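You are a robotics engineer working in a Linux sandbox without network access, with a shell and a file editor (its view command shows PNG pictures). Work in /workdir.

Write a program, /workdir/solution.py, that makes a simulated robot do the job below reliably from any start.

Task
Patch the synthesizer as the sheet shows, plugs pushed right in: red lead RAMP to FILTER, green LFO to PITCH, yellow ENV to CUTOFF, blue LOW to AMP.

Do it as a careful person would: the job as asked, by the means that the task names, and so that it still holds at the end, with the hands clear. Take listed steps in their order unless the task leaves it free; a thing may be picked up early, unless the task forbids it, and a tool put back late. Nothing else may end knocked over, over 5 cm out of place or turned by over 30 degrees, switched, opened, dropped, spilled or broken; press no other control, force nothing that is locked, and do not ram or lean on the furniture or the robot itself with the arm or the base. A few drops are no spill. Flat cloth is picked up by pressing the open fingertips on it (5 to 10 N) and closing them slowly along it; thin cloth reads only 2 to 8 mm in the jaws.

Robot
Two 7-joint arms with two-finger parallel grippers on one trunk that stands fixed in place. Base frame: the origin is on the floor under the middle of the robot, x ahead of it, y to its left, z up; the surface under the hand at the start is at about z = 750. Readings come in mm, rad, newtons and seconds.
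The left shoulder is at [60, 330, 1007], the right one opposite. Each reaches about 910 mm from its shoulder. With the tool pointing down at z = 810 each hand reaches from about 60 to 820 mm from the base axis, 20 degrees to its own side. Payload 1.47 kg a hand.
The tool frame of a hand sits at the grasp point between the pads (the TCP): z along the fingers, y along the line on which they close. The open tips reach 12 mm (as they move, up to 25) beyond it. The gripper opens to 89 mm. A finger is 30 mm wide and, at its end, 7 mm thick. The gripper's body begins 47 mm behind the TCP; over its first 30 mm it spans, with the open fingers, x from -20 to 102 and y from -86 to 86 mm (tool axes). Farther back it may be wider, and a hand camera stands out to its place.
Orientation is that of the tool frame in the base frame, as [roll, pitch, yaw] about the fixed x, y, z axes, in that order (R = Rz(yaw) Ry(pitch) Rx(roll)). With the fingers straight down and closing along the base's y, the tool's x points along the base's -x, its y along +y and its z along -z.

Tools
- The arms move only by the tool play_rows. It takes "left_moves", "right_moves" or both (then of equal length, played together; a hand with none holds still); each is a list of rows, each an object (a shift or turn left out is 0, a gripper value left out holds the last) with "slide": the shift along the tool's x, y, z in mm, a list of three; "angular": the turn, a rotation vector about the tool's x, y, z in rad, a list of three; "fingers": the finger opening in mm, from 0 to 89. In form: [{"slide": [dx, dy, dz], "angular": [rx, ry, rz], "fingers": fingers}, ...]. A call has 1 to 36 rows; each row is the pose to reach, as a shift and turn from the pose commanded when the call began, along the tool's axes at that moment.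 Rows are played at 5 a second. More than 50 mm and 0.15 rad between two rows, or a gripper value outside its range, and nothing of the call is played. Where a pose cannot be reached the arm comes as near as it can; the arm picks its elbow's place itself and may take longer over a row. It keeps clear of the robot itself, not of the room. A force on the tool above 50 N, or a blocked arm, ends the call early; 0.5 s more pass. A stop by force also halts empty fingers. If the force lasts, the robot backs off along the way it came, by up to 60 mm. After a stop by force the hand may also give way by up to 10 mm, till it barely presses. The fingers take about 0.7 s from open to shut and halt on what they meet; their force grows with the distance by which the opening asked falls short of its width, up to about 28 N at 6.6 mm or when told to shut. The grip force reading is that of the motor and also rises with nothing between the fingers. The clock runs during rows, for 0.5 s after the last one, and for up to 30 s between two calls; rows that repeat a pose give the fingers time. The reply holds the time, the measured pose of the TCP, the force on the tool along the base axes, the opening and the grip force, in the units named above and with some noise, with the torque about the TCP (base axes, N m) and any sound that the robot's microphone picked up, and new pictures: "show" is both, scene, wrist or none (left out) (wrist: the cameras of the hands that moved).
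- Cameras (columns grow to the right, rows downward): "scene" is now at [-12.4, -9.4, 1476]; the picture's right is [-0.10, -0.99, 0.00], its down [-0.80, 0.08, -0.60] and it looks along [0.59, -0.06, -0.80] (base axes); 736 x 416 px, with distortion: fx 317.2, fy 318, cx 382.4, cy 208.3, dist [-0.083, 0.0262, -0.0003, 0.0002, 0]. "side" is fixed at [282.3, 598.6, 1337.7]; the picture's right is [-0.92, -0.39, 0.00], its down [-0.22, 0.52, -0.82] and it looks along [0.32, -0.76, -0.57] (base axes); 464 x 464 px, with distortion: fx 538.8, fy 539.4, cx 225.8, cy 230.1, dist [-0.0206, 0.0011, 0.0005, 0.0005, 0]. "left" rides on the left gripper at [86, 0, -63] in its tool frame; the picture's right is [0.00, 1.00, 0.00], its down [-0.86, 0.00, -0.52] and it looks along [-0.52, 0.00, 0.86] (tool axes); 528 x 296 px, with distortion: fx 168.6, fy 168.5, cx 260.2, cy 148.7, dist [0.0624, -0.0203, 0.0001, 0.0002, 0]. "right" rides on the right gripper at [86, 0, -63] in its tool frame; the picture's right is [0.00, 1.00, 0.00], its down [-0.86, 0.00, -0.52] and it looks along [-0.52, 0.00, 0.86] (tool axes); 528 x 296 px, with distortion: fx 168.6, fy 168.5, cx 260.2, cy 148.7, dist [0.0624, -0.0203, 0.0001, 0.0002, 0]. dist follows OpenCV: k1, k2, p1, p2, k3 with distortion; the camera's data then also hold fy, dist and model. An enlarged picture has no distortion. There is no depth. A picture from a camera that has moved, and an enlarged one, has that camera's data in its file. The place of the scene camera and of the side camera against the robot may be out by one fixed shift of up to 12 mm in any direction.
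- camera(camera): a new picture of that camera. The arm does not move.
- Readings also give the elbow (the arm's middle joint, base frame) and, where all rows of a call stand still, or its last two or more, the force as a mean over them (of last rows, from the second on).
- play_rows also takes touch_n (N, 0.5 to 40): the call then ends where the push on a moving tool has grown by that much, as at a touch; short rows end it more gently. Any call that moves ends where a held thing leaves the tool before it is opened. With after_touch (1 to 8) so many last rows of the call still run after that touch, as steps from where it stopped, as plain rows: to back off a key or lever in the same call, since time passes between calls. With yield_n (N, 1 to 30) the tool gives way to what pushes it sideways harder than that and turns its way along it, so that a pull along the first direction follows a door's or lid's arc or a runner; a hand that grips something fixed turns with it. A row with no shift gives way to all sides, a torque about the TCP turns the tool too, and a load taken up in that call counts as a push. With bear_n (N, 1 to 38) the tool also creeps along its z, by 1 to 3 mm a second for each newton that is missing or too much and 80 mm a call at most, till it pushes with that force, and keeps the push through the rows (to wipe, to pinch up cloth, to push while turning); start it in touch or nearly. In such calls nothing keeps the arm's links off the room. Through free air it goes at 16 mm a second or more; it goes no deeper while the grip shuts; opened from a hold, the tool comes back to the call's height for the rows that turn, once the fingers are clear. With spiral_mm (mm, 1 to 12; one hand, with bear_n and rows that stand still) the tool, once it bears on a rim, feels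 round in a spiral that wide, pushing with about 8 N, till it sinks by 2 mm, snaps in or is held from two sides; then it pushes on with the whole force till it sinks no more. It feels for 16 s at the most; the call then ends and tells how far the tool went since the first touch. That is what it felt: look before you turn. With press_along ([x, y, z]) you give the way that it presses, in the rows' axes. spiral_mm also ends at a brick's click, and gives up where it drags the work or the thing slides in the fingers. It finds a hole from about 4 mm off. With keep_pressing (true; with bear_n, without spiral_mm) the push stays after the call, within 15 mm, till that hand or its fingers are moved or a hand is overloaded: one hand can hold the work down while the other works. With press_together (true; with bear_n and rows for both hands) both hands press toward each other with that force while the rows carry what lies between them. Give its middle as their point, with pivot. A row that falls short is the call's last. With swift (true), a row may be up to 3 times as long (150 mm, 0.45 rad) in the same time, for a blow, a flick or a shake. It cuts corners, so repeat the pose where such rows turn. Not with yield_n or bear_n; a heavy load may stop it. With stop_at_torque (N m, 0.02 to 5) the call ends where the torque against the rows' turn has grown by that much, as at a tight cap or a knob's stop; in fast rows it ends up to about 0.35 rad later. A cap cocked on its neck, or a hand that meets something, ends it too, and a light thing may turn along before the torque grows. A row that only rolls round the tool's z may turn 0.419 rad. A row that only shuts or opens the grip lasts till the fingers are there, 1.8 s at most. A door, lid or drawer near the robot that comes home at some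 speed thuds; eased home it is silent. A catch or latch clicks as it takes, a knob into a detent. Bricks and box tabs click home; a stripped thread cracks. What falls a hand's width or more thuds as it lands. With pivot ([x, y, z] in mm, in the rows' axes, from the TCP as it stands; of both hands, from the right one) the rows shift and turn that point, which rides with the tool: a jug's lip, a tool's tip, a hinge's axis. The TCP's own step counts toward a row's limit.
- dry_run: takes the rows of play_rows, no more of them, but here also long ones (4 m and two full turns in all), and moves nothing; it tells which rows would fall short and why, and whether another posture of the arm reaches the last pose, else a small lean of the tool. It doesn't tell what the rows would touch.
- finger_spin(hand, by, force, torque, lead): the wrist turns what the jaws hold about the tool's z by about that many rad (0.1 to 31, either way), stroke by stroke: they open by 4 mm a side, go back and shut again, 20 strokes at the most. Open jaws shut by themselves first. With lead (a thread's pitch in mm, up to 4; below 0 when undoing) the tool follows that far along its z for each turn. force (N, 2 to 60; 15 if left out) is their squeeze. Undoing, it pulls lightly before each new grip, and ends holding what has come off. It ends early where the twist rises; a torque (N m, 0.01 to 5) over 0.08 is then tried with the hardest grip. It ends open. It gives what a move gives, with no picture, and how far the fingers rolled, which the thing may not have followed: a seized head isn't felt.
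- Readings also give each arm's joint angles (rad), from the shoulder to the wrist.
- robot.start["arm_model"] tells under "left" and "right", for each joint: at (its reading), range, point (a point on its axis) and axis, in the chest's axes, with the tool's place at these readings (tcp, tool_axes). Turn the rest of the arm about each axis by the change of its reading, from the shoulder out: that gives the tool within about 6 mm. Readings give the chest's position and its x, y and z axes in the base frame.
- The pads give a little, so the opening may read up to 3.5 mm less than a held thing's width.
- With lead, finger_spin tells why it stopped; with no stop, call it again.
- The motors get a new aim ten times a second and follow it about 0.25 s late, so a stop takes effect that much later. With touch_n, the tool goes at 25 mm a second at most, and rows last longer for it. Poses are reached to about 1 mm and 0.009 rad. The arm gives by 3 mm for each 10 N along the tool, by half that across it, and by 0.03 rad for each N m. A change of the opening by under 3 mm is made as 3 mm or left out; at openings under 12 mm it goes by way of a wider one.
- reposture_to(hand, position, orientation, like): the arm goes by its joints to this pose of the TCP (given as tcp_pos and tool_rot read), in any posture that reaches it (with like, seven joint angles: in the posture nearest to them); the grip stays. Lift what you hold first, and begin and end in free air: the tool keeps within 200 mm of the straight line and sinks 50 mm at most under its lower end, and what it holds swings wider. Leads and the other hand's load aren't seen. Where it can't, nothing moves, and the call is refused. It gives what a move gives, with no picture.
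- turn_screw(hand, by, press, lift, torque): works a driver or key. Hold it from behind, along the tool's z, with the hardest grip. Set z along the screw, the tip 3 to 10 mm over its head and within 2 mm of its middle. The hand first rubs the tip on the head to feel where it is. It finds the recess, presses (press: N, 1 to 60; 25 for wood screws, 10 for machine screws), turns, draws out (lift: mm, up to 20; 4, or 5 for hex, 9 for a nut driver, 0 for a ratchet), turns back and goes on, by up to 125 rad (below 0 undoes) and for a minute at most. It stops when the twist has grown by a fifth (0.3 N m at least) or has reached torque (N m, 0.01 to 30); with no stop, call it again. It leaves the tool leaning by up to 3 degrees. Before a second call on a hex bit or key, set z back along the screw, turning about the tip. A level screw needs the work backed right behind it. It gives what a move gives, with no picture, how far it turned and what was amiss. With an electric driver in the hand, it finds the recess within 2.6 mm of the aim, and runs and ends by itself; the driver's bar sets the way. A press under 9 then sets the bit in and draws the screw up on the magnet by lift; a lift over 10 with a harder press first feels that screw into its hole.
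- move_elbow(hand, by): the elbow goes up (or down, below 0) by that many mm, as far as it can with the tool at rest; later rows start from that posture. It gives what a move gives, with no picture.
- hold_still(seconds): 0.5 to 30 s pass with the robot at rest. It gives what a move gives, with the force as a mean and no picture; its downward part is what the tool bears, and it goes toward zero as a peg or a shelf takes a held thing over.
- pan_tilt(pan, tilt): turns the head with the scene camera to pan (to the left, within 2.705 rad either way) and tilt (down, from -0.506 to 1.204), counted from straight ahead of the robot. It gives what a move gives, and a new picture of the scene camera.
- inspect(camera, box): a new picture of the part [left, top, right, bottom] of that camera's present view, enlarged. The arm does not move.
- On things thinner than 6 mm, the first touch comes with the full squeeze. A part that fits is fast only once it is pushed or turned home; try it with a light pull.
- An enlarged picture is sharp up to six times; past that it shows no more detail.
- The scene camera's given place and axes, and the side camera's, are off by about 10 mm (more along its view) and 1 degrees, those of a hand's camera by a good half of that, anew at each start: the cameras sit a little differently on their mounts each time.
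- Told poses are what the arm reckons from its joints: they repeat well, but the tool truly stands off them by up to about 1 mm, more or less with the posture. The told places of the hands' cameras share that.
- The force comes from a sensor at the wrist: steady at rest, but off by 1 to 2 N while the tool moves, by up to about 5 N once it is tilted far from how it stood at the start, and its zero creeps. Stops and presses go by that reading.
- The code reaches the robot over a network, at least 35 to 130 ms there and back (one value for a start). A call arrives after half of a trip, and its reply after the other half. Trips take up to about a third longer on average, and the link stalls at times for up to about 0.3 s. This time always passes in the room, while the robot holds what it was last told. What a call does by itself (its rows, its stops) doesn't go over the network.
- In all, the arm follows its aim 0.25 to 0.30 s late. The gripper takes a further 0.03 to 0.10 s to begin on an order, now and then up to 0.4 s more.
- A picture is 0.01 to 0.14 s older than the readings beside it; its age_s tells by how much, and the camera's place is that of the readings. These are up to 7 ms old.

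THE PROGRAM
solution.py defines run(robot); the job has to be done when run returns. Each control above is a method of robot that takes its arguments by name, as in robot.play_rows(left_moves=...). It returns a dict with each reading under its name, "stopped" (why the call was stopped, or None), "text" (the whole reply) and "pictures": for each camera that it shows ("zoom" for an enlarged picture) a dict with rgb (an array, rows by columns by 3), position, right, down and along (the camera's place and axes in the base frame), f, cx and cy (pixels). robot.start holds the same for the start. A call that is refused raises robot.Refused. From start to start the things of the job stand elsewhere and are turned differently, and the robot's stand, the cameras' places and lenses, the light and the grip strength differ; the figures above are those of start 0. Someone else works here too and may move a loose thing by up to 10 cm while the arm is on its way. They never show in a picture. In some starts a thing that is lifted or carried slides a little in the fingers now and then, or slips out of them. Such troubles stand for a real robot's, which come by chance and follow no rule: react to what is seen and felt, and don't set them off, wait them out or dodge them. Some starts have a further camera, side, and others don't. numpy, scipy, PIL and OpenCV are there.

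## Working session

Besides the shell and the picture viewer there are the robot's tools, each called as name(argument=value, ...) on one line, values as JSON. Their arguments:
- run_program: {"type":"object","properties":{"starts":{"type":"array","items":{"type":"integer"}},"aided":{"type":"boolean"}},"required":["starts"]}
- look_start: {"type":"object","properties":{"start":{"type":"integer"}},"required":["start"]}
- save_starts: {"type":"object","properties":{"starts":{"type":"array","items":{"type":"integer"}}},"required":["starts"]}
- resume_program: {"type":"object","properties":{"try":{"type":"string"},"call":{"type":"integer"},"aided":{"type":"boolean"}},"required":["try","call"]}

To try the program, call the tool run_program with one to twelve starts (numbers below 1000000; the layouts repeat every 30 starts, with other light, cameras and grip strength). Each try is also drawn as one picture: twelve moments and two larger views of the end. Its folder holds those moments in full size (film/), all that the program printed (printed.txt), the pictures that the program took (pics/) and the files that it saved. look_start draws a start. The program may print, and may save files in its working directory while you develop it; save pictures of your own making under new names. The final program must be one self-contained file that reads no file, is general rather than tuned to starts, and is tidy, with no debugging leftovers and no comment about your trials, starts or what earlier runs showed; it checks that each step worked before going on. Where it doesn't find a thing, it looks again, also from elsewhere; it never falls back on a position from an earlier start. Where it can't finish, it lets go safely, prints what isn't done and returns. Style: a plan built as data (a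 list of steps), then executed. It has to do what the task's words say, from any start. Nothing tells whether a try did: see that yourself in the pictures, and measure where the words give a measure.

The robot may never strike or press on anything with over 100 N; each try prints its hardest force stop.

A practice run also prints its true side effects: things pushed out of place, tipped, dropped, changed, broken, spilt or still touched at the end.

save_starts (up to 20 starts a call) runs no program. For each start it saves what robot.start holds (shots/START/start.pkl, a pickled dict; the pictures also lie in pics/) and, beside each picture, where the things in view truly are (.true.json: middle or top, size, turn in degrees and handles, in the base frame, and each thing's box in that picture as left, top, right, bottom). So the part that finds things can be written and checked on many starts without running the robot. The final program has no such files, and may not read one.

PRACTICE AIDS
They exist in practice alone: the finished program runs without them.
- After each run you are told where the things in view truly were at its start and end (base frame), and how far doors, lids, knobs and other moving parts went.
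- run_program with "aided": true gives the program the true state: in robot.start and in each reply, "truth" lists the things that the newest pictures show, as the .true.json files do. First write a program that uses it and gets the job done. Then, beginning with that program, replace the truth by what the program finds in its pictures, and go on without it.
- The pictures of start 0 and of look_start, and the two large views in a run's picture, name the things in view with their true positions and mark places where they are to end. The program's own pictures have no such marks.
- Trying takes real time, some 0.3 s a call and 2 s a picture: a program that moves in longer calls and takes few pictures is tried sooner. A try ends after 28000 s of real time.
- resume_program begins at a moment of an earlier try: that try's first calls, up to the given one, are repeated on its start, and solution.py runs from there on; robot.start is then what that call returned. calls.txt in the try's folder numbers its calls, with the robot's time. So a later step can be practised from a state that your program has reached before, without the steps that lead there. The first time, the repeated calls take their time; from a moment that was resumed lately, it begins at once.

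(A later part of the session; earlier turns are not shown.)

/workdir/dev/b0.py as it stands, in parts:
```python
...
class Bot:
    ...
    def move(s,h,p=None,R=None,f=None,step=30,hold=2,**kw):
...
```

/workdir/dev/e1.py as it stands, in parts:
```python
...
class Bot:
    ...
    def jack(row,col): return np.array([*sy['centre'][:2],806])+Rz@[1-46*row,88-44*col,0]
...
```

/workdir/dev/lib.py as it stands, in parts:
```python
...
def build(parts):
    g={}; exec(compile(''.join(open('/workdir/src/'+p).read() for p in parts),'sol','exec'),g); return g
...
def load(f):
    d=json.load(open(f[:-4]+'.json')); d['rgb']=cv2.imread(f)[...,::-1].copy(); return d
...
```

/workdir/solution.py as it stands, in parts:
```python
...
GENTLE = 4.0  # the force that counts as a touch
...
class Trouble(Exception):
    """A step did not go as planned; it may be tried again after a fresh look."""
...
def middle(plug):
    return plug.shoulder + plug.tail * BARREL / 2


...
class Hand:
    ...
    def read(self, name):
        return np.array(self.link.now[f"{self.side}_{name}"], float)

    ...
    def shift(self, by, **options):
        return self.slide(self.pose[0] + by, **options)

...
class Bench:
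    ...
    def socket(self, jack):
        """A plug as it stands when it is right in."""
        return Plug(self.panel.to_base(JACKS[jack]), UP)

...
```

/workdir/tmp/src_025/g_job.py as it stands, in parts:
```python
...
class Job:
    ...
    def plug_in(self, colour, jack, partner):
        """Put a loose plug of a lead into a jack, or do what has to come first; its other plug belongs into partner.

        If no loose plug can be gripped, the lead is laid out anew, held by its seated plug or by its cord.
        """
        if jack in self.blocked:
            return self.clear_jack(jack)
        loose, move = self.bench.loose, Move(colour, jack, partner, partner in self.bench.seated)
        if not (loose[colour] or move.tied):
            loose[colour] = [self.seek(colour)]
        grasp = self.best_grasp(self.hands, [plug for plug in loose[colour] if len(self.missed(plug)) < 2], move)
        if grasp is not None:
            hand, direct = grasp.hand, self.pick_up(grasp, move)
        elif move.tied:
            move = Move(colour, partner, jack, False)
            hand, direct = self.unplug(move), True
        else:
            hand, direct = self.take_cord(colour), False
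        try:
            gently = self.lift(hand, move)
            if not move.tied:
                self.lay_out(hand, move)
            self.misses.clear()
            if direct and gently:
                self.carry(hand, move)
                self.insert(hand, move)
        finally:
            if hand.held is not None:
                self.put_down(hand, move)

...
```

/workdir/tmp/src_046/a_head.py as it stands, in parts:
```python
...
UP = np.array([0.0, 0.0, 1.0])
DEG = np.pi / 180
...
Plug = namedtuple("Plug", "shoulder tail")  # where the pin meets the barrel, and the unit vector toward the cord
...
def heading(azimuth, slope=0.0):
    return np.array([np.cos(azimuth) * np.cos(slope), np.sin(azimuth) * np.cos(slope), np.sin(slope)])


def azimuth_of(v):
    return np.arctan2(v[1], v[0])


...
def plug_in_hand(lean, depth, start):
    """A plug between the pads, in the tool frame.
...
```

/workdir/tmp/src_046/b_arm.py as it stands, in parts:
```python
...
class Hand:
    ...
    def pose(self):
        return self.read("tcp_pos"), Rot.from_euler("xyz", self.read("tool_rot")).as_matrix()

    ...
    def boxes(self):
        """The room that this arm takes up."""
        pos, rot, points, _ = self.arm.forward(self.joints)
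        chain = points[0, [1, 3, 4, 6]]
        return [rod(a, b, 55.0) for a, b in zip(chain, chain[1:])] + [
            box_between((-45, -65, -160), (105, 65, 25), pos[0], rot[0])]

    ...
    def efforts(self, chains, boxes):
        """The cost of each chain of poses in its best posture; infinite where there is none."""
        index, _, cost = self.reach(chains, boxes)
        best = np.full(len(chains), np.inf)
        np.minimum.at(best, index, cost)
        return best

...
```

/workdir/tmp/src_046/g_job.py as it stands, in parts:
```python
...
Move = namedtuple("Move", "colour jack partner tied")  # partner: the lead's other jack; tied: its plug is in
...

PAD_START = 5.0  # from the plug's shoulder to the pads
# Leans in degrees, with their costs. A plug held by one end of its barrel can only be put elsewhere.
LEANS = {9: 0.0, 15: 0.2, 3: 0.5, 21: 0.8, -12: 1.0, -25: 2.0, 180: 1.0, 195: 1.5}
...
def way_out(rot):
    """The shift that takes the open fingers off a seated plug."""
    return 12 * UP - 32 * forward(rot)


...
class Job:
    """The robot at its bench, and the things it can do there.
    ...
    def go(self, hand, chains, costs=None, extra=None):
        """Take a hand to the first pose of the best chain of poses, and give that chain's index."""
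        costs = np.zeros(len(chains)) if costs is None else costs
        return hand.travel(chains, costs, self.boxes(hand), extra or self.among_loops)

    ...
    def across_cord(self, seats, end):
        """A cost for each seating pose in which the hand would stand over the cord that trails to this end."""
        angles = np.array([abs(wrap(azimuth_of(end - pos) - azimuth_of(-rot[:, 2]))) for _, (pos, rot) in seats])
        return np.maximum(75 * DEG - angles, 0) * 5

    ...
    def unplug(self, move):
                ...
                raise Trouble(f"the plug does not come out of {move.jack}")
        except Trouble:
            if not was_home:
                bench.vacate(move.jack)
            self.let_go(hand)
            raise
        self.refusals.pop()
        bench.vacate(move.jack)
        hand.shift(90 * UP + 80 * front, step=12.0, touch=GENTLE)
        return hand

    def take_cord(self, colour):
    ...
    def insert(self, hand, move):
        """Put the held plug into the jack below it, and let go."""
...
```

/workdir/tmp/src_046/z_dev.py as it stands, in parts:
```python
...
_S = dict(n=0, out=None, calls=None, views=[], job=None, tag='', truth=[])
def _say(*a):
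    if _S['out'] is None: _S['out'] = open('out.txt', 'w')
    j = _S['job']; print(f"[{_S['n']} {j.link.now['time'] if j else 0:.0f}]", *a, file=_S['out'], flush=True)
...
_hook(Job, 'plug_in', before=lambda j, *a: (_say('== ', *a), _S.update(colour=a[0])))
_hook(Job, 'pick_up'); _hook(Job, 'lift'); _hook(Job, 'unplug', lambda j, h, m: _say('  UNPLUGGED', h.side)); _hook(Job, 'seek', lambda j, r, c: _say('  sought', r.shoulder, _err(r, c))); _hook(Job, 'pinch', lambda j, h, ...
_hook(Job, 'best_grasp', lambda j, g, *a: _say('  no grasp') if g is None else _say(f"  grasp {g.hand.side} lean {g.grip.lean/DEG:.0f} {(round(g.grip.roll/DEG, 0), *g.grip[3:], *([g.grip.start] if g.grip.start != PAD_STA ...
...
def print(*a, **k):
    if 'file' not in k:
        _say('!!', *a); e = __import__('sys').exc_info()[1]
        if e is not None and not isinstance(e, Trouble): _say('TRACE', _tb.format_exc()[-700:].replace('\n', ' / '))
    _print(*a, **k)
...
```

```bash
cd /workdir; cat src/f_bench.py; cat src/y_resume.py
```

```text
# ---------------------------------------------------------------- the table as a whole

SHEET_HALF, SHEET_LENGTH, SHEET_LEAN = 212.0, 300.0, 27 * DEG
# The squares of the sheet's legend: how far left of its middle and how far up its face they are.
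LEGEND = {"red": (177.0, 60.0), "green": (-21.0, 60.0), "yellow": (177.0, 27.0), "blue": (-21.0, 27.0)}
LOOP = 230.0  # how high above the panel a lead's loop may stand
WALL_AWAY, EDGE_AWAY = 540.0, 335.0  # the table reaches at least so far right of the synthesizer and before it


def find_sheet(silhouettes, table):
    """The middle of the sheet's foot and its axes (into it, left, up its face); None if its legend is not seen."""
    view, squares = silhouettes["red"].view, {colour: np.array([0.0, *at]) for colour, at in LEGEND.items()}
    height = table + squares["red"][2] * np.cos(SHEET_LEAN)
    reds, greens = (view.on_level(silhouettes[colour].cores()[0][:25], height) for colour in ("red", "green"))
    best, sheet = 8.0, None
    for red, green in product(reds, greens):
        yaw = azimuth_of(red - green) - np.pi / 2
        if abs(dist(red, green) - dist(squares["red"], squares["green"])) < 18 and abs(yaw) < 45 * DEG:
            axes = turn(UP * yaw) @ turn([0.0, SHEET_LEAN, 0.0])
            foot = (red + green - axes @ (squares["red"] + squares["green"])) / 2
            score = sum(min(-silhouettes[c].depth((foot + axes @ at)[None])[0], 8.0) for c, at in squares.items())
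            if score > best:
                best, sheet = score, (foot, axes)
    return sheet


def covers(view, corners):
    """A test of whether a pixel shows the solid with these corners."""
    outline = cv2.convexHull(view.project(corners).astype(np.float32))
    return lambda pixel: cv2.pointPolygonTest(outline, (float(pixel[0]), float(pixel[1])), False) >= 0


def plug_boxes(plug):
    return [rod(*spine(plug, (0, BARREL)), RADIUS), rod(*spine(plug, (-PIN, BARREL + BOOT)), 4.0)]


class Bench:
    """What stands and lies on the table.

    entered maps the jacks that a plug was brought to, and seated those that it still stands in, to its colour;
    home holds those that it is right in. Loose plugs and cords are kept by colour.
    wall is the least y, and edge the least x, that the table is known to reach.
    """

    def __init__(self, wall):
        self.panel, self.sheet, self.wall, self.edge = Panel(), None, wall, 0.0
        self.entered, self.seated, self.home, self.loose, self.cords = {}, {}, set(), {}, {}

    def vacate(self, jack):
        self.entered.pop(jack, None)
        self.seated.pop(jack, None)
        self.home.discard(jack)

    def socket(self, jack):
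        """A plug as it stands when it is right in."""
        return Plug(self.panel.to_base(JACKS[jack]), UP)

    def boot(self, jack):
        """Where the cord leaves a plug in this jack."""
        return self.socket(jack).shoulder + (BARREL + BOOT) * UP

    def furniture(self):
        """The table, the wall and the robot's mast."""
        return [box_between((-400, -2000, 0), (2000, 2000, self.panel.table)),
                box_between((-2000, -2000, 0), (2000, self.wall, 2500)), box_between((-150, -70, 0), (40, 70, 1600))]

    def case(self):
        cheeks = [self.panel.box((CASE_FRONT, y - 5, -CASE_HEIGHT), (CASE_BACK, y + 5, 2)) for y in (-CHEEK_Y, CHEEK_Y)]
        return cheeks + [self.panel.box((CASE_FRONT, -CASE_SIDE, -CASE_HEIGHT), (CASE_BACK, CASE_SIDE, 0))]

    def things(self, without=None):
        """The knobs, the sheet and the plugs, but for one."""
        boxes = [self.panel.box((45, -96, 0), (69, 96, 19))]
        if self.sheet is not None:
            boxes.append(box_between((0, -SHEET_HALF, 0), (200, SHEET_HALF, SHEET_LENGTH), *self.sheet))
        for plug in [self.socket(jack) for jack in self.seated] + sum(self.loose.values(), []):
            if without is None or dist(middle(plug), middle(without)) > 5:
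                boxes += plug_boxes(plug)
        return boxes

    def obstacles(self):
        if self.panel.pose is None:
            return self.furniture() + [box_between((300, -2000, 0), (2000, 2000, TABLE_Z + 120))]
        return self.furniture() + self.case() + self.things()

    def loops(self):
        """The room in which the cords of the seated plugs may stand up."""
        jacks = np.array([JACKS[jack] for jack in self.seated])
        return [self.panel.box(jacks.min(0) - (60, 60, 0), jacks.max(0) + (60, 60, LOOP))] if self.seated else []

    def floor(self, point):
        """The height of the panel or the table below a point."""
        on_case = (np.abs(self.panel.to_panel(point)[:2]) < (CASE_BACK, CASE_SIDE)).all()
        return self.panel.z if on_case else self.panel.table

    def crowding(self, points, colour, room):
        """From 0 to 1: how near the other leads come to these points, seen from above."""
        others = [cord for other, cord in self.cords.items() if other != colour]
        return max(1 - min(cord.query(points[:, :2])[0].min() for cord in others) / room, 0.0)

    def spot(self, silhouette):
        """What may be loose plugs in a silhouette, as (likeness, plug) with the likeliest first."""
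        panel, view = self.panel, silhouette.view
        taken = [covers(view, around(middle(self.socket(jack)) + 6 * UP, 9, 9, 22)) for jack in self.seated]
        if self.sheet is not None:
            face = np.array([(0, y, z) for y in (-SHEET_HALF, SHEET_HALF) for z in (12, SHEET_LENGTH)])
            taken.append(covers(view, placed(face, *self.sheet)))
        on_panel = covers(view, panel.to_base(around(UP * RADIUS, CASE_BACK, CASE_SIDE)))

        def level(pixel):
            return None if any(test(pixel) for test in taken) else panel.z if on_panel(pixel) else panel.table

        return [(likeness, plug) for likeness, plug in spot_plugs(silhouette, level) if abs(plug.shoulder[1]) < 720]

    def propped(self, silhouette, plug):
        """A plug on the table that has no room to lie flat stands on its pin, held up by its cord."""
        if underside(plug) > self.panel.table + 20 or gaps(spine(plug, [BARREL + BOOT]), self.case())[0] > 5:
            return plug
        return max(plug, fit_plug([silhouette], plug, lying_on(self.panel.table, 2.0, 0.3))[0], key=silhouette.likeness)

    def find_leads(self, view):
        """Note the sheet, the loose plugs and the cords that a view of the whole table shows."""
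        table = self.panel.table
        silhouettes = {colour: Silhouette(view, colour, self.panel.to_base(np.zeros(3))) for colour in COLOURS}
        self.sheet = find_sheet(silhouettes, table) or self.sheet
        for colour, silhouette in silhouettes.items():
            ends = 2 - list(self.seated.values()).count(colour)
            spotted = self.spot(silhouette)[:ends] if ends else []
            self.loose[colour] = [self.propped(silhouette, plug) if ends == 1 else plug
                                  for likeness, plug in spotted if likeness > LIKE_A_PLUG]
            heights = (3,) if ends == 2 else (3, 30, 60)
            self.cords[colour] = cKDTree(np.vstack([silhouette.spread(table + z)[:, :2] for z in heights]))

    def check_seated(self, view):
        """See in a view of the panel which plugs stand in their jacks, and which of them have come up."""
        silhouettes = {colour: Silhouette(view, colour, self.panel.to_base(np.zeros(3))) for colour in COLOURS}

        def stands(jack, lift):
            plug, colour = self.socket(jack), self.entered[jack]
            side, _ = silhouettes[colour].bearings(plug)
            points = spine(plug, lift + np.linspace(1, BARREL - 2, 10))[:, None] + np.outer((-4, -2, 0, 2, 4), side)
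            shown = silhouettes[colour].depth(points) < 0
            hidden = np.any([silhouettes[other].depth(points) < 1 for other in COLOURS if other != colour], 0)
            return (~shown & ~hidden).sum() <= 0.45 * shown.sum() + 2

        self.seated = {jack: colour for jack, colour in self.entered.items()
                       if any(stands(jack, lift) for lift in (0, 10, 20))}
        self.home = {jack for jack in self.home if stands(jack, 0)}

# ---- resume from a clean run: replays the calibration from its pictures
import glob as _glob, json as _json
def _load(f):
    d = _json.load(open(f[:-4] + '.json')); d['rgb'] = cv2.imread(f)[..., ::-1].copy(); return d
_init = Job.__init__
def _resumed(self, robot):
    run, entered = RESUME
    d = '/workdir/runs/' + run.replace('_', '_start') + '/pics/'
    S0 = _pickle.load(open(f'/workdir/shots/{run.split("_")[1]}/start.pkl', 'rb'))
    class R:
        start = S0
        def __getattr__(s, k): return getattr(robot, k)
    _init(self, R()); _S['job'] = self
    zooms = iter(sorted(_glob.glob(d + '*_zoom.png'))); scenes = iter(sorted(_glob.glob(d + '*_scene.png'))[1:])
    self.link.call = lambda name, **k: {'pictures': {'zoom': _load(next(zooms))} if name == 'inspect' else {'scene': _load(next(scenes))}}
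    self.go = self.park = lambda *a, **k: 0
    while not self.ready:
        try: self.calibrate()
        except Trouble as t: _say('replay', t)
    del self.link.call, self.go, self.park
    _S['views'].clear()
    self.link.now.update({k: v for k, v in robot.start.items() if k != 'pictures'})
    b = self.bench
    for colour, back, front in PATCH:
        for j in (back, front):
            if j in entered.split(): b.entered[j] = b.seated[j] = colour; b.home.add(j)
Job.__init__ = _resumed
```

```bash
cd /workdir; python3 - <<'EOF'
import cv2, numpy as np
d='runs/056_start1066/pics/'
ims=[]
for n in (273,303,313,331,345,355,361,370,378):
    im=cv2.imread(d+f'{n}_zoom.png'); s=min(520/im.shape[1],400/im.shape[0]); im=cv2.resize(im,None,fx=s,fy=s,interpolation=cv2.INTER_AREA)
    c=np.zeros((400,520,3),np.uint8); c[:im.shape[0],:im.shape[1]]=im; cv2.putText(c,str(n),(5,22),0,0.8,(255,255,255),2); ims.append(c)
cv2.imwrite('tmp/m1066.png',np.vstack([np.hstack(ims[i:i+3]) for i in (0,3,6)]))
EOF
cat dev/mock.py | head -120
```

```text
import os; os.environ['OMP_NUM_THREADS']='1'; os.environ['OPENBLAS_NUM_THREADS']='1'
import sys; sys.path.insert(0,'/workdir/dev')
from lib import *
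PARTS=['a_head.py','b_arm.py','c_view.py','d_panel.py','e_plugs.py','f_bench.py','g_job.py']+os.environ.get('X','').split()
def trial(n):
    G=build(PARTS); globals().update({k:v for k,v in G.items() if k!='run'})
    S=pickle.load(open(f'/workdir/shots/{n}/start.pkl','rb'))
    T=[t for f in glob.glob(f'/workdir/shots/{n}/pics/*.true.json') for t in json.load(open(f))['things']]
    sy=[t for t in T if t['name']=='patch synthesizer']
    if not sy: return f'{n} no synth'
    pose=np.array([*sy[0]['centre'][:2],(sy[0]['yaw']+90)*DEG]); loose={}
    for c in COLOURS:
        ts={tuple(t['centre']):t for t in T if t['name']==c+' plug'}.values()
        loose[c]=[Plug(np.array([*t['centre'][:2],757.])-6.5*heading((t['yaw']-90)*DEG),heading((t['yaw']-90)*DEG)) for t in ts]
        if not loose[c]: loose[c]=[Plug(np.array([pose[0]-60,pose[1]+(230 if c in('red','green') else -230)+k,757.]),heading(0)) for k in (0,42)]
    out=[f'== {n} {pose*[1,1,57]}']
    class Robot:
        class Refused(Exception): pass
        def __init__(s):
            s.start=S; s.arm={h:Arm(S,h) for h in SIDES}; s.q={h:np.array(S[h+'_joint angles']) for h in SIDES}; s.op={h:89 for h in SIDES}
        def reply(s,**k):
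            r=dict(stopped=None,**k)
            for h in SIDES:
                p,R,_,_=s.arm[h].forward(s.q[h]); r.update({h+'_tcp_pos':p[0],h+'_tool_rot':Rot.from_matrix(R[0]).as_euler('xyz'),h+'_joint angles':s.q[h],h+'_opening':s.op[h]})
            return r
        def reposture_to(s,hand,position,orientation,like):
            s.n=getattr(s,'n',0)+1
            d=np.abs(np.array(like)-s.q[hand]).max()
            s.q[hand]=np.array(like); out[-1]+=f' ~{d:.1f}'; return s.reply()
        def play_rows(s,left_moves=None,right_moves=None,**k):
            h='left' if left_moves else 'right'; p,R,_,_=s.arm[h].forward(s.q[h]); rows=left_moves or right_moves; assert len(rows)<=36
            for r in rows:
                if 'fingers' in r: s.op[h]=r['fingers'] or 14
            for r in rows[::-4][::-1]:
                if 'slide' in r:
                    q,ok=s.arm[h].solve(p+R[0]@r['slide'],R@turn(r.get('angular',[0,0,0])),s.q[h][None],8)
                    if ok[0]: s.q[h]=q[0]
                    else: out[-1]+=' SHORT'; break
            r=s.reply(**({'heard':'snap pop'} if k.get('touch_n',0)>20 else {}))
            if k.get('touch_n') and len(rows)>1 and r[h+'_tcp_pos'][2]<p[0][2] and s.op[h]==14 and r[h+'_tcp_pos'][2]<790: r['stopped']='touch'
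            return r
    def calibrate(j):
        j.bench.panel.pose=pose; j.bench.edge,j.bench.wall=pose[:2]-(335,540); j.ready=True; j.bench.sheet=(np.array([max(pose[0]+185,max(p.shoulder[0] for ps in loose.values() for p in ps)+60),pose[1]-150,750]),turn([0,27*DEG,0])); j.bench.loose=loose
    def survey(j):
        for h in j.hands: j.park(h)
        j.bench.cords={c:cKDTree(np.vstack([np.empty((0,2))]+[spine(p,np.arange(-30,200,8))[:,:2] for p in ps])) for c,ps in loose.items()}
    Job.calibrate,Job.survey=calibrate,survey; Job.find_hole=lambda j,h,p,r:(h.slide(p,r),1); Job.aim=lambda j,h,m:j.refusals.append((m.jack,UP)) or pose_for(h.held,j.bench.socket(m.jack),h.pose[1][:,1]); Camera.look=lambda *a:None
    G['Silhouette']=lambda *a:None; G['spot_plugs']=lambda *a:[]; G['measure_plug']=lambda s,g,b:g[0]
    def hook(name,after):
        f=getattr(Job,name)
        def g(j,*a): r=f(j,*a); after(j,r,*a); return r
        setattr(Job,name,g)
    def grasped(j,g,*a): j.g=g
    def picked(j,r,_,m): g=j.g; out.append(f'  {m.jack:6} {g.hand.side[0]} {g.plug.shoulder[:2].round()} {azimuth_of(g.plug.tail)/DEG:.0f} lean {g.grip.lean/DEG:.0f} {g.grip[3:] if g.grip[3:]!=(28,6) else ""}{"" if g.grip.start==5 else g.grip.start} c{g.cost:.1f}{"" if g.direct else " RELOC"}')
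    def laid(j,tip,h,m):
        e=loose[m.colour][0]; loose[m.colour]=[Plug(e.shoulder+25*e.tail,e.tail)]; out[-1]+=f' lay {(azimuth_of(e.tail)-pose[2])/DEG:.0f}'
    def carried(j,r,h,*a): out[-1]+=f' az {(azimuth_of(h.pose[1][:,2])-pose[2])/DEG:.0f}'
    pd=Job.put_down
    def put(j,h,m):
        c=m.colour; held=h.held; pd(j,h,m); h.held=held; p=h.plug; h.held=None; loose[c]=[Plug(np.array([*p.shoulder[:2],757]),p.tail)]+loose[c]
    Job.put_down=put
    done=set()
    def inserted(j,r,h,m):
        if os.environ.get('U') and not m.tied and m.colour not in done: done.add(m.colour); loose[m.colour]=[]
    hook('insert',inserted); hook('unplug',lambda j,h,m:out.append(f'  UNPLUG {m.jack} {h.side[0]} {h.pose[0].round()}'))
    hook('best_grasp',grasped); hook('pick_up',picked); hook('lay_out',laid); hook('carry',carried)
    G['print']=lambda s:out.append('  !! '+s)
    t=time.time(); G['run'](Robot()); out[-1]+=f' {time.time()-t:.0f}s'
    return '\n'.join(out)
if __name__=='__main__':
    from multiprocessing import Pool
    with Pool(2) as p:
        for r in p.imap(trial,[int(a) for a in sys.argv[1:]]): print(r,flush=True)
```

View /workdir/tmp/m1066.png

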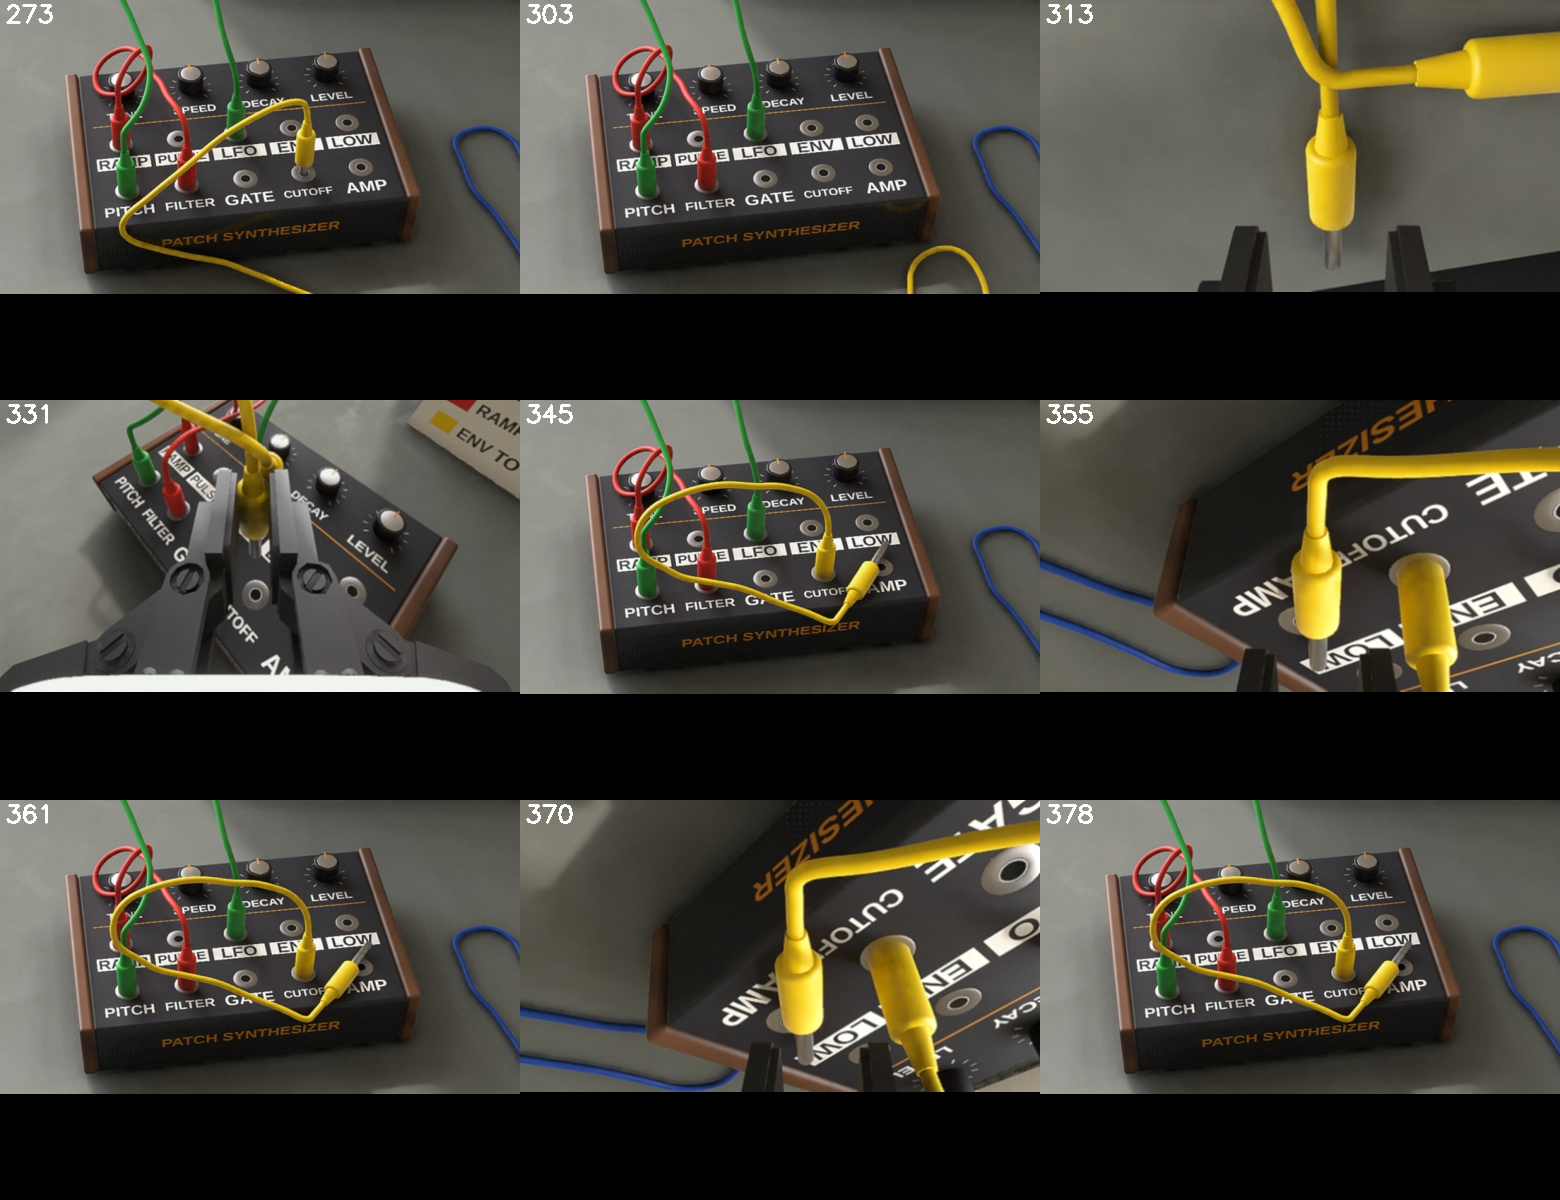

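save_starts(starts=[1066])

```text
shots/1066: start.pkl, pics/000_scene.true.json, pics/000_right.true.json, pics/000_left.true.json, pics/000_side.true.json
```

```bash
cd /workdir; cat > dev/u1066.py <<'EOF'
import os; os.environ['OMP_NUM_THREADS']='1'
import sys; sys.path.insert(0,'/workdir/dev')
from lib import *
G=build(['a_head.py','b_arm.py','c_view.py','d_panel.py','e_plugs.py','f_bench.py','g_job.py']); globals().update({k:v for k,v in G.items() if k!='run'})
S=pickle.load(open('/workdir/shots/1066/start.pkl','rb'))
class R: start=S
j=Job(R()); b=j.bench
j.link.now['left_joint angles']=[0.764,-0.764,-0.469,2.112,-0.323,1.73,0.361]; j.link.now['right_joint angles']=[0.459,-0.682,-0.309,2.124,-0.197,1.676,0.194]
b.panel.pose=np.array([632.,-28.,8*DEG]); b.edge,b.wall=b.panel.pose[:2]-(335,540)
for c,js in dict(red='RAMP FILTER',green='LFO PITCH',yellow='CUTOFF').items():
    for k in js.split(): b.seated[k]=c
t=heading(146*DEG); lying=Plug(np.array([586.,-112,813])-6.5*t,t)
m=Move('yellow','CUTOFF','ENV',False)
for name,loose in (('with loose plug',[lying]),('without',[])):
    b.loose={'yellow':loose}
    for start in (5.,17.):
        costs,seats=j.seats(plug_in_hand(9*DEG,6.,start),m)
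        chains=[[(pos+way_out(rot)+l*UP,rot) for l in (110,0)]+[(pos,rot)] for _,(pos,rot) in seats]
        print(name,start,'azimuths',[round(azimuth_of(c[-1][1][:,2])/DEG-8) for c in chains],{h.side:round(float(min([np.inf,*(costs+h.efforts(chains,j.boxes(h)))])),1) for h in j.hands})
EOF
python3 dev/u1066.py; grep -n "unplug\|17.0" src/g_job.py
```

```text
with loose plug 5.0 azimuths [] {'left': inf, 'right': inf}
with loose plug 17.0 azimuths [-37, -30, -22, -15, -8, 0, 8, 15, 22, 30, 38, 45, 52, 60, 68, 75, 82, 90, 98, 105] {'left': 1.7, 'right': 1.4}
without 5.0 azimuths [-37, -30, -22, -15, -8, 0, 8, 15, 22, 30, 38, 45, 52, 60, 68, 75, 82, 90, 98, 105] {'left': 0.3, 'right': 0.0}
without 17.0 azimuths [-37, -30, -22, -15, -8, 0, 8, 15, 22, 30, 38, 45, 52, 60, 68, 75, 82, 90, 98, 105] {'left': 0.2, 'right': 0.0}
12:HOLDS = [(lean, PAD_START, cost) for lean, cost in LEANS.items()] + list(product((0, 180), (-20.0, 17.0), (3.0,)))
420:    def unplug(self, move):
759:            return self.unplug(move), move, False
768:        return self.unplug(move), move, True
```

```bash
cd /workdir; python3 - <<'EOF'
p='src/g_job.py'; s=open(p).read()
def rep(a,b):
    global s
    assert s.count(a)==1,a
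    s=s.replace(a,b)
rep('''PAD_START = 5.0  # from the plug's shoulder to the pads
''','''PAD_START, PAD_HIGH = 5.0, 17.0  # from the plug's shoulder to the pads: as a rule, and at the barrel's far end
''')
rep('''HOLDS = [(lean, PAD_START, cost) for lean, cost in LEANS.items()] + list(product((0, 180), (-20.0, 17.0), (3.0,)))
''','''HOLDS = [(lean, PAD_START, cost) for lean, cost in LEANS.items()] + list(product((0, 180), (-20.0, PAD_HIGH), (3.0,)))
''')
rep('''    def unplug(self, move):
        """Pull a plug out of its jack and bring it before the synthesizer; give the hand."""
        bench, plug = self.bench, self.bench.socket(move.jack)
        front = -heading(bench.panel.yaw)
        costs, seats = self.seats(plug_in_hand(9 * DEG, 6.0, PAD_START), move)
        costs = costs + self.across_cord(seats, plug.shoulder + 200 * front)
        chains = [[(pos + way_out(rot) + lift * UP, rot) for lift in (110, 0)] + [(pos, rot)]
                  for _, (pos, rot) in seats]
        hand = min(self.hands, key=lambda hand: min([np.inf, *(costs + hand.efforts(chains, self.boxes(hand)))]))
        _, beside, seat = chains[self.go(hand, chains, costs)]
''','''    def ways_to_seated(self, move, front):
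        """The hand for a seated plug, its chains of poses there, their costs, and whether they grip it as a rule.

        If a loose plug lies in the way, the fingers pass above it. Failing that, loose plugs get new tries.
        """
        for start in (PAD_START, PAD_HIGH):
            costs, seats = self.seats(plug_in_hand(9 * DEG, 6.0, start), move)
            costs = costs + self.across_cord(seats, self.bench.socket(move.jack).shoulder + 200 * front)
            chains = [[(pos + way_out(rot) + lift * UP, rot) for lift in (110, 0)] + [(pos, rot)]
                      for _, (pos, rot) in seats]
            efforts = [min([np.inf, *(costs + hand.efforts(chains, self.boxes(hand)))]) for hand in self.hands]
            if min(efforts) < np.inf:
                return self.hands[np.argmin(efforts)], chains, costs, start == PAD_START
        self.misses.clear()
        raise Trouble(f"there is no room for the fingers round the plug in {move.jack}")

    def unplug(self, move):
        """Pull a plug out and bring it before the synthesizer; give the hand, and whether it can go on to a jack."""
        bench, plug = self.bench, self.bench.socket(move.jack)
        front = -heading(bench.panel.yaw)
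        hand, chains, costs, direct = self.ways_to_seated(move, front)
        _, beside, seat = chains[self.go(hand, chains, costs)]
''')
rep('''        hand.shift(90 * UP + 80 * front, step=12.0, touch=GENTLE)
        return hand
''','''        hand.shift(90 * UP + 80 * front, step=12.0, touch=GENTLE)
        return hand, direct
''')
rep('''            return self.unplug(move), move, False
''','''            return self.unplug(move)[0], move, False
''')
rep('''        return self.unplug(move), move, True
''','''        hand, direct = self.unplug(move)
        return hand, move, direct
''')
open(p,'w').write(s)
for p,a,b in (('src/z_dev.py',"lambda j, h, m: _say('  UNPLUGGED', h.side)","lambda j, r, m: _say('  UNPLUGGED', r[0].side, r[1])"),
              ('dev/mock.py',"lambda j,h,m:out.append(f'  UNPLUG {m.jack} {h.side[0]} {h.pose[0].round()}')","lambda j,r,m:out.append(f'  UNPLUG {m.jack} {r[0].side[0]} {r[0].pose[0].round()}')")):
    t=open(p).read(); assert a in t; open(p,'w').write(t.replace(a,b))
EOF
cat > tmp/y_1066.py <<'EOF'

RESUME = ('056_1066', 'RAMP FILTER LFO PITCH CUTOFF')
_tl = Job.take_lead
def _tl2(self, move):
    if not _S.get('forced'):
        _S['forced'] = True
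        for p in self.bench.loose[move.colour]: self.misses += [(middle(p), self.hands[1])] * 2
    return _tl(self, move)
Job.take_lead = _tl2
EOF
dev/mk.sh; awk 'length>120' solution.py; cp solution.py tmp/sol_057.py; dev/mk.sh src/z_dev.py src/y_resume.py tmp/y_1066.py
```

```text
1854 solution.py
1976 solution.py
```

resume_program(try="056_start1066", call=327, aided=true)

```text
start 1066: the program ran to its end; ended at 1219 s after 207 calls; force stops 0; side effects: none; picture: runs/058_start1066/film.png
truly, at the start (base frame, mm): red patch lead middle [824.0, 201.0, 753.0]; red plug middle [736.0, 299.0, 757.0], turned 52.0 degrees; red plug middle [710.0, 266.0, 757.0], turned 52.0 degrees; green patch lead middle [775.0, 126.0, 753.0]; green plug middle [657.0, 184.0, 757.0], turned 73.0 degrees; green plug middle [644.0, 144.0, 757.0], turned 73.0 degrees; yellow patch lead middle [757.0, -214.0, 753.0]; yellow plug middle [626.0, -199.0, 757.0], turned 93.0 degrees; yellow plug middle [628.0, -241.0, 757.0], turned 94.0 degrees; blue patch lead middle [611.0, -258.0, 753.0]; blue plug middle [481.0, -275.0, 757.0], turned 107.0 degrees; blue plug middle [493.0, -315.0, 757.0], turned 107.0 degrees; synthesizer tune knob middle [675.0, 63.0, 814.0], turned to 135.0 degrees (shut 0.0, open 270.0); synthesizer speed knob middle [683.0, 8.0, 814.0], turned to 135.0 degrees (shut 0.0, open 270.0); patch synthesizer middle [632.0, -28.0, 779.0], turned -82.0 degrees; synthesizer decay knob middle [691.0, -48.0, 814.0], turned to 135.0 degrees (shut 0.0, open 270.0)
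truly, at the end (base frame, mm): red patch lead middle [649.0, 48.0, 848.0]; red plug middle [619.0, 61.0, 813.0], turned -97.0 degrees; red plug middle [578.0, 10.0, 813.0], turned 129.0 degrees; green patch lead middle [592.0, -3.0, 855.0]; green plug middle [632.0, -28.0, 813.0], turned 150.0 degrees; green plug middle [572.0, 54.0, 813.0], turned 175.0 degrees; yellow patch lead middle [681.0, -70.0, 843.0]; yellow plug middle [638.0, -73.0, 813.0], turned 54.0 degrees; yellow plug middle [591.0, -79.0, 813.0], turned 125.0 degrees; blue patch lead middle [633.0, -53.0, 882.0]; blue plug middle [597.0, -124.0, 813.0], turned 178.0 degrees; blue plug middle [645.0, -117.0, 812.0], turned -94.0 degrees
truly, parts that move: synthesizer tune knob turns from 0 (shut) to 270 (open) degrees: 135 at the start, 135 to 135.1 on the way, 135 at the end; synthesizer speed knob turns from 0 (shut) to 270 (open) degrees: 135 at the start, 135 to 135 on the way, 135 at the end; synthesizer decay knob turns from 0 (shut) to 270 (open) degrees: 135 at the start, 135 to 135 on the way, 135 at the end; synthesizer level knob turns from 0 (shut) to 270 (open) degrees: 135 at the start, 135 to 135 on the way, 135 at the end
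The synthesizer is patched.
```

```bash
cd /workdir; cp tmp/final_047.py solution.py; d=$(ls -d runs/*_start1066 | tail -1); echo $d; cut -c1-230 $d/out.txt
```

```text
runs/058_start1066
[0 0]   cal 0.72 [10, 9, 8, 9, 10, 8, 9]
[0 0]   cal 0.73 [10, 9, 8, 9, 9, 8, 9]
[0 0]   cal 0.42 [20, 18, 16, 17, 19, 18, 18]
[0 0] calibrated [631.8 -27.    8.4] 805.9 [array([ 0.2, -4.8, 20.7,  0.7,  0.5, -0.6]), array([ 7.4,  2.4,  6.3, -0.2,  0.4, -0. ]), array([ 2.3,  0.1, -9.5, -0.3, -0.5,  0.1])]
[2 737] survey [631.7 -27.    8.3] 3 g652,185,-12 g640,147,-16 y518,-144,119 b478,-275,17 b490,-315,19
[2 737] ==  green PITCH LFO
[2 737]   no grasp
[12 766]   pinch [666.8 182.1 757. ] 105 ('left', array([738.3, 160.5, 775.7]), array(4.))
[16 786]   raised 4.0  [ 718.1  165.4 1208.2]
[21 797]   laid [369.3  25.5 756.9]
[27 811]   put down [456.  167.5 778. ]
[32 826] survey [631.7 -26.9   8.4] 3 g398,235,-59 g364,75,30 y518,-144,119 b478,-275,18 b490,-315,19
[32 826] ==  green PITCH LFO
[32 826]   grasp left lean 9 (0.0, 28, 6.0) cost 7.4  [364.   74.9 757. ] [8.7 4.9 0. ] err along/across/z [-2.9  0.3  0.1] yaw -178 slope 0/0
[37 833]   grasp left lean 9 (0.0, 28, 6.0) cost 4.4  [360.4  73.9 756.9] [8.8 4.7 0.1] err along/across/z [ 0.7 -0.4 -0. ] yaw -180 slope 0/0
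[45 847]   shut 14.1 27.7 err along/across/z [ 0.6 -0.4 -0.1] yaw -180 slope 0/0 dz [-0.1  0.1  0.5]
[49 867]   raised 4.0  [ 352.3  106.9 1205.8]
[54 879]   laid [369.9  89.5 756.9]
[56 882]   carried az -90 [ 0.3  0.4 -0.2  2.1  1.7  1.4 -2.5]
[57 882]   swivel 1 0.67
[58 882]   jack [-0.5 -1.   0. ]
[58 882]   hold err [ 0.2  2.1 -1.2] tilt 1/0 
[62 893]   hole True [-1.   0.4 17.5]
[63 897]   *  896.7 push_home play_rows l [569.4, 76.6, 827.3] F[-0.4, 0.3, 0.0] op 14.1 27.4 q[ 0.2  0.7 -0.2  2.   1.7  1.5 -2.7] {'bear_n': 25.0} snap row 4 (left hand): it sank and bears again, or is held from two sides; the c
[66 906]   inserted
[71 917] survey [631.7 -27.    8.3] 4 g359,102,1 y518,-145,119 b478,-275,17 b490,-315,19
[71 917] ==  green LFO PITCH
[71 917]   grasp right lean 21 (0.0, 28, 6.0) cost 4.6  [359.  102.1 757.2] [10.   0.1  0.1] err along/across/z [ 3.3  1.5 -0.7] yaw 8 slope 8/0
[76 923]   grasp right lean 21 (0.0, 28, 6.0) cost 8.6  [355.8 101.3 756.9] [9.9 0.4 1. ] err along/across/z [ 0.2  0.6 -0.5] yaw 9 slope 8/6
[83 936]   shut 13.6 28.4 err along/across/z [ 0.3  0.6 -0.5] yaw 9 slope 8/6 dz [-0.   0.1 -0. ]
[88 951]   carried az 98 [ 0.4  0.8 -0.4  1.3  1.4  1.7 -2.2]
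[89 951]   swivel 4 0.69
[90 951]   jack [ 1.  -0.4  0. ]
[90 951]   hold err [-0.4  0.3  1.2] tilt 1/0 
[94 961]   hole True [ 0.7  0.7 19.8]
[95 964]   *  964.5 push_home play_rows r [638.5, -48.3, 833.0] F[-1.5, -0.7, 0.0] op 13.6 27.8 q[ 0.3  1.  -0.3  1.2  1.4  1.7 -2.3] {'bear_n': 25.0} snap row 4 (right hand): it sank and bears again, or is held from two sides; th
[98 974]   inserted
[103 984] survey [631.7 -27.    8.3] 5 y519,-143,127 b478,-275,18 b490,-315,19
[103 984] ==  yellow ENV CUTOFF
[103 984]   grasp right lean 9 (0.0, 28, 6.0) cost 0.0  [ 519.2 -143.1  757.9] [-6.   8.  -0.1] err along/across/z [-0.1  1.7  0.8] yaw -178 slope 0/-1
[108 991]   grasp right lean 9 (0.0, 28, 6.0) cost 4.0  [ 517.8 -143.9  756.8] [-5.8  8.1  0. ] err along/across/z [-0.4  0.2 -0.2] yaw -179 slope 0/0
[116 1005]   shut 14.1 28.8 err along/across/z [-0.5  0.4 -0.2] yaw -179 slope 0/0 dz [0.5 0.4 0.3]
[121 1018]   carried az 75 [ 0.1  0.6 -0.1  1.8  1.6  1.4 -2.4]
[122 1018]   swivel 1 0.85
[123 1018]   jack [ 1.  -0.1  0. ]
[123 1018]   hold err [-0.2  0.3  0.6] tilt 1/0 
[127 1029]   hole True [-0.7  0.3 18.9]
[128 1033]   *  1033.0 push_home play_rows r [636.5, -93.9, 826.9] F[-0.4, -0.5, -0.6] op 14.1 27.3 q[ 0.   0.9 -0.1  1.7  1.6  1.5 -2.6] {'bear_n': 25.0} snap row 4 (right hand): it sank and bears again, or is held from two sides
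[131 1042]   inserted
[136 1053] survey [631.7 -27.    8.3] 6 b478,-275,17 b490,-315,19
[136 1053] ==  blue AMP LOW
[136 1053]   grasp right lean 9 (0.0, 28, 6.0) cost 0.2  [ 478.3 -274.5  757.5] [9.5 3.  0. ] err along/across/z [4.1 1.3 0.6] yaw 0 slope 0/0
[141 1060]   grasp right lean 9 (0.0, 28, 6.0) cost 4.0  [ 474.9 -276.1  756.9] [9.6 2.9 0. ] err along/across/z [ 0.3  0.7 -0.1] yaw -0 slope 0/0
[149 1074]   shut 14.1 27.7 err along/across/z [ 0.4  0.7 -0.2] yaw -0 slope 0/0 dz [ 0.1 -0.3  0.5]
[153 1094]   raised 4.0  [ 466.6 -273.7 1206.6]
[158 1106]   laid [ 395.4 -152.5  756.9]
[160 1108]   carried az 75 [ 0.   0.5 -0.2  2.   1.5  1.5 -2.4]
[161 1108]   swivel 2 0.86
[162 1108]   jack [ 0.2 -0.2  0. ]
[162 1108]   hold err [-0.4 -0.2  1.7] tilt 2/0 
[166 1127]   hole True [-0.9  1.1 19.5]
[167 1131]   *  1130.8 push_home play_rows r [595.0, -145.3, 830.2] F[-0.6, -0.5, 0.1] op 14.1 27.6 q[-0.   0.8 -0.1  1.9  1.6  1.5 -2.6] {'bear_n': 25.0} snap row 4 (right hand): it sank and bears again, or is held from two sides
[170 1140]   inserted
[175 1151] survey [631.7 -27.    8.3] 7 b444,-142,34
[175 1151] ==  blue LOW AMP
[175 1151]   grasp right lean 9 (0.0, 28, 6.0) cost 0.0  [ 443.6 -141.8  757.3] [8.3 5.6 0. ] err along/across/z [-0.5 -3.4 -0.6] yaw -96 slope 8/0
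[180 1156]   grasp right lean 9 (0.0, 28, 6.0) cost 4.0  [ 441.4 -143.2  756.9] [7.6 6.4 1.2] err along/across/z [ 0.5 -0.8 -0.3] yaw -90 slope 8/7
[187 1169]   shut 14.1 28.0 err along/across/z [ 0.4 -1.  -0.3] yaw -90 slope 8/7 dz [ 0.1 -0.1  0. ]
[192 1183]   carried az 75 [ 0.1  0.6 -0.2  1.8  1.6  1.5 -2.4]
[193 1183]   swivel 2 0.86
[194 1183]   jack [ 1.  -0.1  0. ]
[194 1183]   hold err [-0.3 -0.1  1.4] tilt 1/0 
[198 1194]   hole True [-1.   1.1 20.5]
[199 1198]   *  1198.4 push_home play_rows r [642.4, -140.4, 825.3] F[-0.4, -1.3, -0.6] op 13.6 27.9 q[ 0.   1.  -0.1  1.6  1.6  1.6 -2.6] {'bear_n': 25.0} snap row 4 (right hand): it sank and bears again, or is held from two side
[202 1208]   inserted
[207 1218] survey [631.7 -27.    8.3] 8 
[207 1218] !! The synthesizer is patched.
```

```bash
cd /workdir; sed -n 30,38p runs/056_start1066/calls.txt; cat > tmp/y_high.py <<'EOF'

RESUME = ('056_1066', '')
_tl = Job.take_lead
def _tl2(self, move):
    if move.tied and not _S.get('forced'):
        _S['forced'] = True
        for p in self.bench.loose[move.colour]: self.misses += [(middle(p), self.hands[1])] * 2
        # a make-believe plug lying on the panel before the seated one
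        s = self.bench.socket(move.partner).shoulder; t = heading(self.bench.panel.yaw + np.pi / 2)
        fakes = [Plug(s + 7 * UP + 20 * heading(self.bench.panel.yaw + k * np.pi / 2), heading(self.bench.panel.yaw + (k + 1) * np.pi / 2)) for k in range(4)]
        self.bench.loose['blue'] += fakes
        try: return _tl(self, move)
        finally: self.bench.loose['blue'] = self.bench.loose['blue'][:-4]
    return _tl(self, move)
Job.take_lead = _tl2
_mp = make_plan
def make_plan(): return _mp()[:3]
EOF
dev/mk.sh src/z_dev.py src/y_resume.py tmp/y_high.py
```

```text
30 50.1 s play_rows
31 50.1 s inspect
32 52.8 s play_rows
33 55.7 s reposture_to
34 56.5 s play_rows
35 60.5 s inspect
36 61.0 s inspect
37 65.2 s reposture_to
38 65.9 s play_rows
1984 solution.py
```

resume_program(try="056_start1066", call=8, aided=true)

```text
start 1066: the program ran to its end; ended at 357 s after 139 calls; force stops 0; side effects: none; picture: runs/059_start1066/film.png
truly, at the start (base frame, mm): red patch lead middle [824.0, 201.0, 753.0]; red plug middle [736.0, 299.0, 757.0], turned 52.0 degrees; red plug middle [710.0, 266.0, 757.0], turned 52.0 degrees; green patch lead middle [775.0, 126.0, 753.0]; green plug middle [657.0, 184.0, 757.0], turned 73.0 degrees; green plug middle [644.0, 144.0, 757.0], turned 73.0 degrees; yellow patch lead middle [757.0, -214.0, 753.0]; yellow plug middle [626.0, -199.0, 757.0], turned 93.0 degrees; yellow plug middle [628.0, -241.0, 757.0], turned 94.0 degrees; blue patch lead middle [611.0, -258.0, 753.0]; blue plug middle [481.0, -275.0, 757.0], turned 107.0 degrees; blue plug middle [493.0, -315.0, 757.0], turned 107.0 degrees; synthesizer tune knob middle [675.0, 63.0, 814.0], turned to 135.0 degrees (shut 0.0, open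 270.0); synthesizer speed knob middle [683.0, 8.0, 814.0], turned to 135.0 degrees (shut 0.0, open 270.0); patch synthesizer middle [632.0, -28.0, 779.0], turned -82.0 degrees; synthesizer decay knob middle [691.0, -48.0, 814.0], turned to 135.0 degrees (shut 0.0, open 270.0)
truly, at the end (base frame, mm): red patch lead middle [663.0, 28.0, 846.0]; red plug middle [578.0, 9.0, 813.0], turned 16.0 degrees; red plug middle [619.0, 61.0, 813.0], turned 141.0 degrees; green patch lead middle [775.0, 126.0, 753.0]; green plug middle [657.0, 184.0, 757.0], turned 73.0 degrees; green plug middle [644.0, 144.0, 757.0], turned 73.0 degrees; yellow patch lead middle [757.0, -214.0, 753.0]; yellow plug middle [626.0, -199.0, 757.0], turned 93.0 degrees; yellow plug middle [628.0, -241.0, 757.0], turned 94.0 degrees; blue patch lead middle [611.0, -258.0, 753.0]; blue plug middle [481.0, -275.0, 757.0], turned 107.0 degrees; blue plug middle [493.0, -315.0, 757.0], turned 107.0 degrees
truly, parts that move: synthesizer tune knob turns from 0 (shut) to 270 (open) degrees: 135 at the start, 135 to 135 on the way, 135 at the end; synthesizer speed knob turns from 0 (shut) to 270 (open) degrees: 135 at the start, 135 to 135 on the way, 135 at the end; synthesizer decay knob turns from 0 (shut) to 270 (open) degrees: 135 at the start, 135 to 135 on the way, 135 at the end; synthesizer level knob turns from 0 (shut) to 270 (open) degrees: 135 at the start, 135 to 135 on the way, 135 at the end
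The synthesizer is patched.
```

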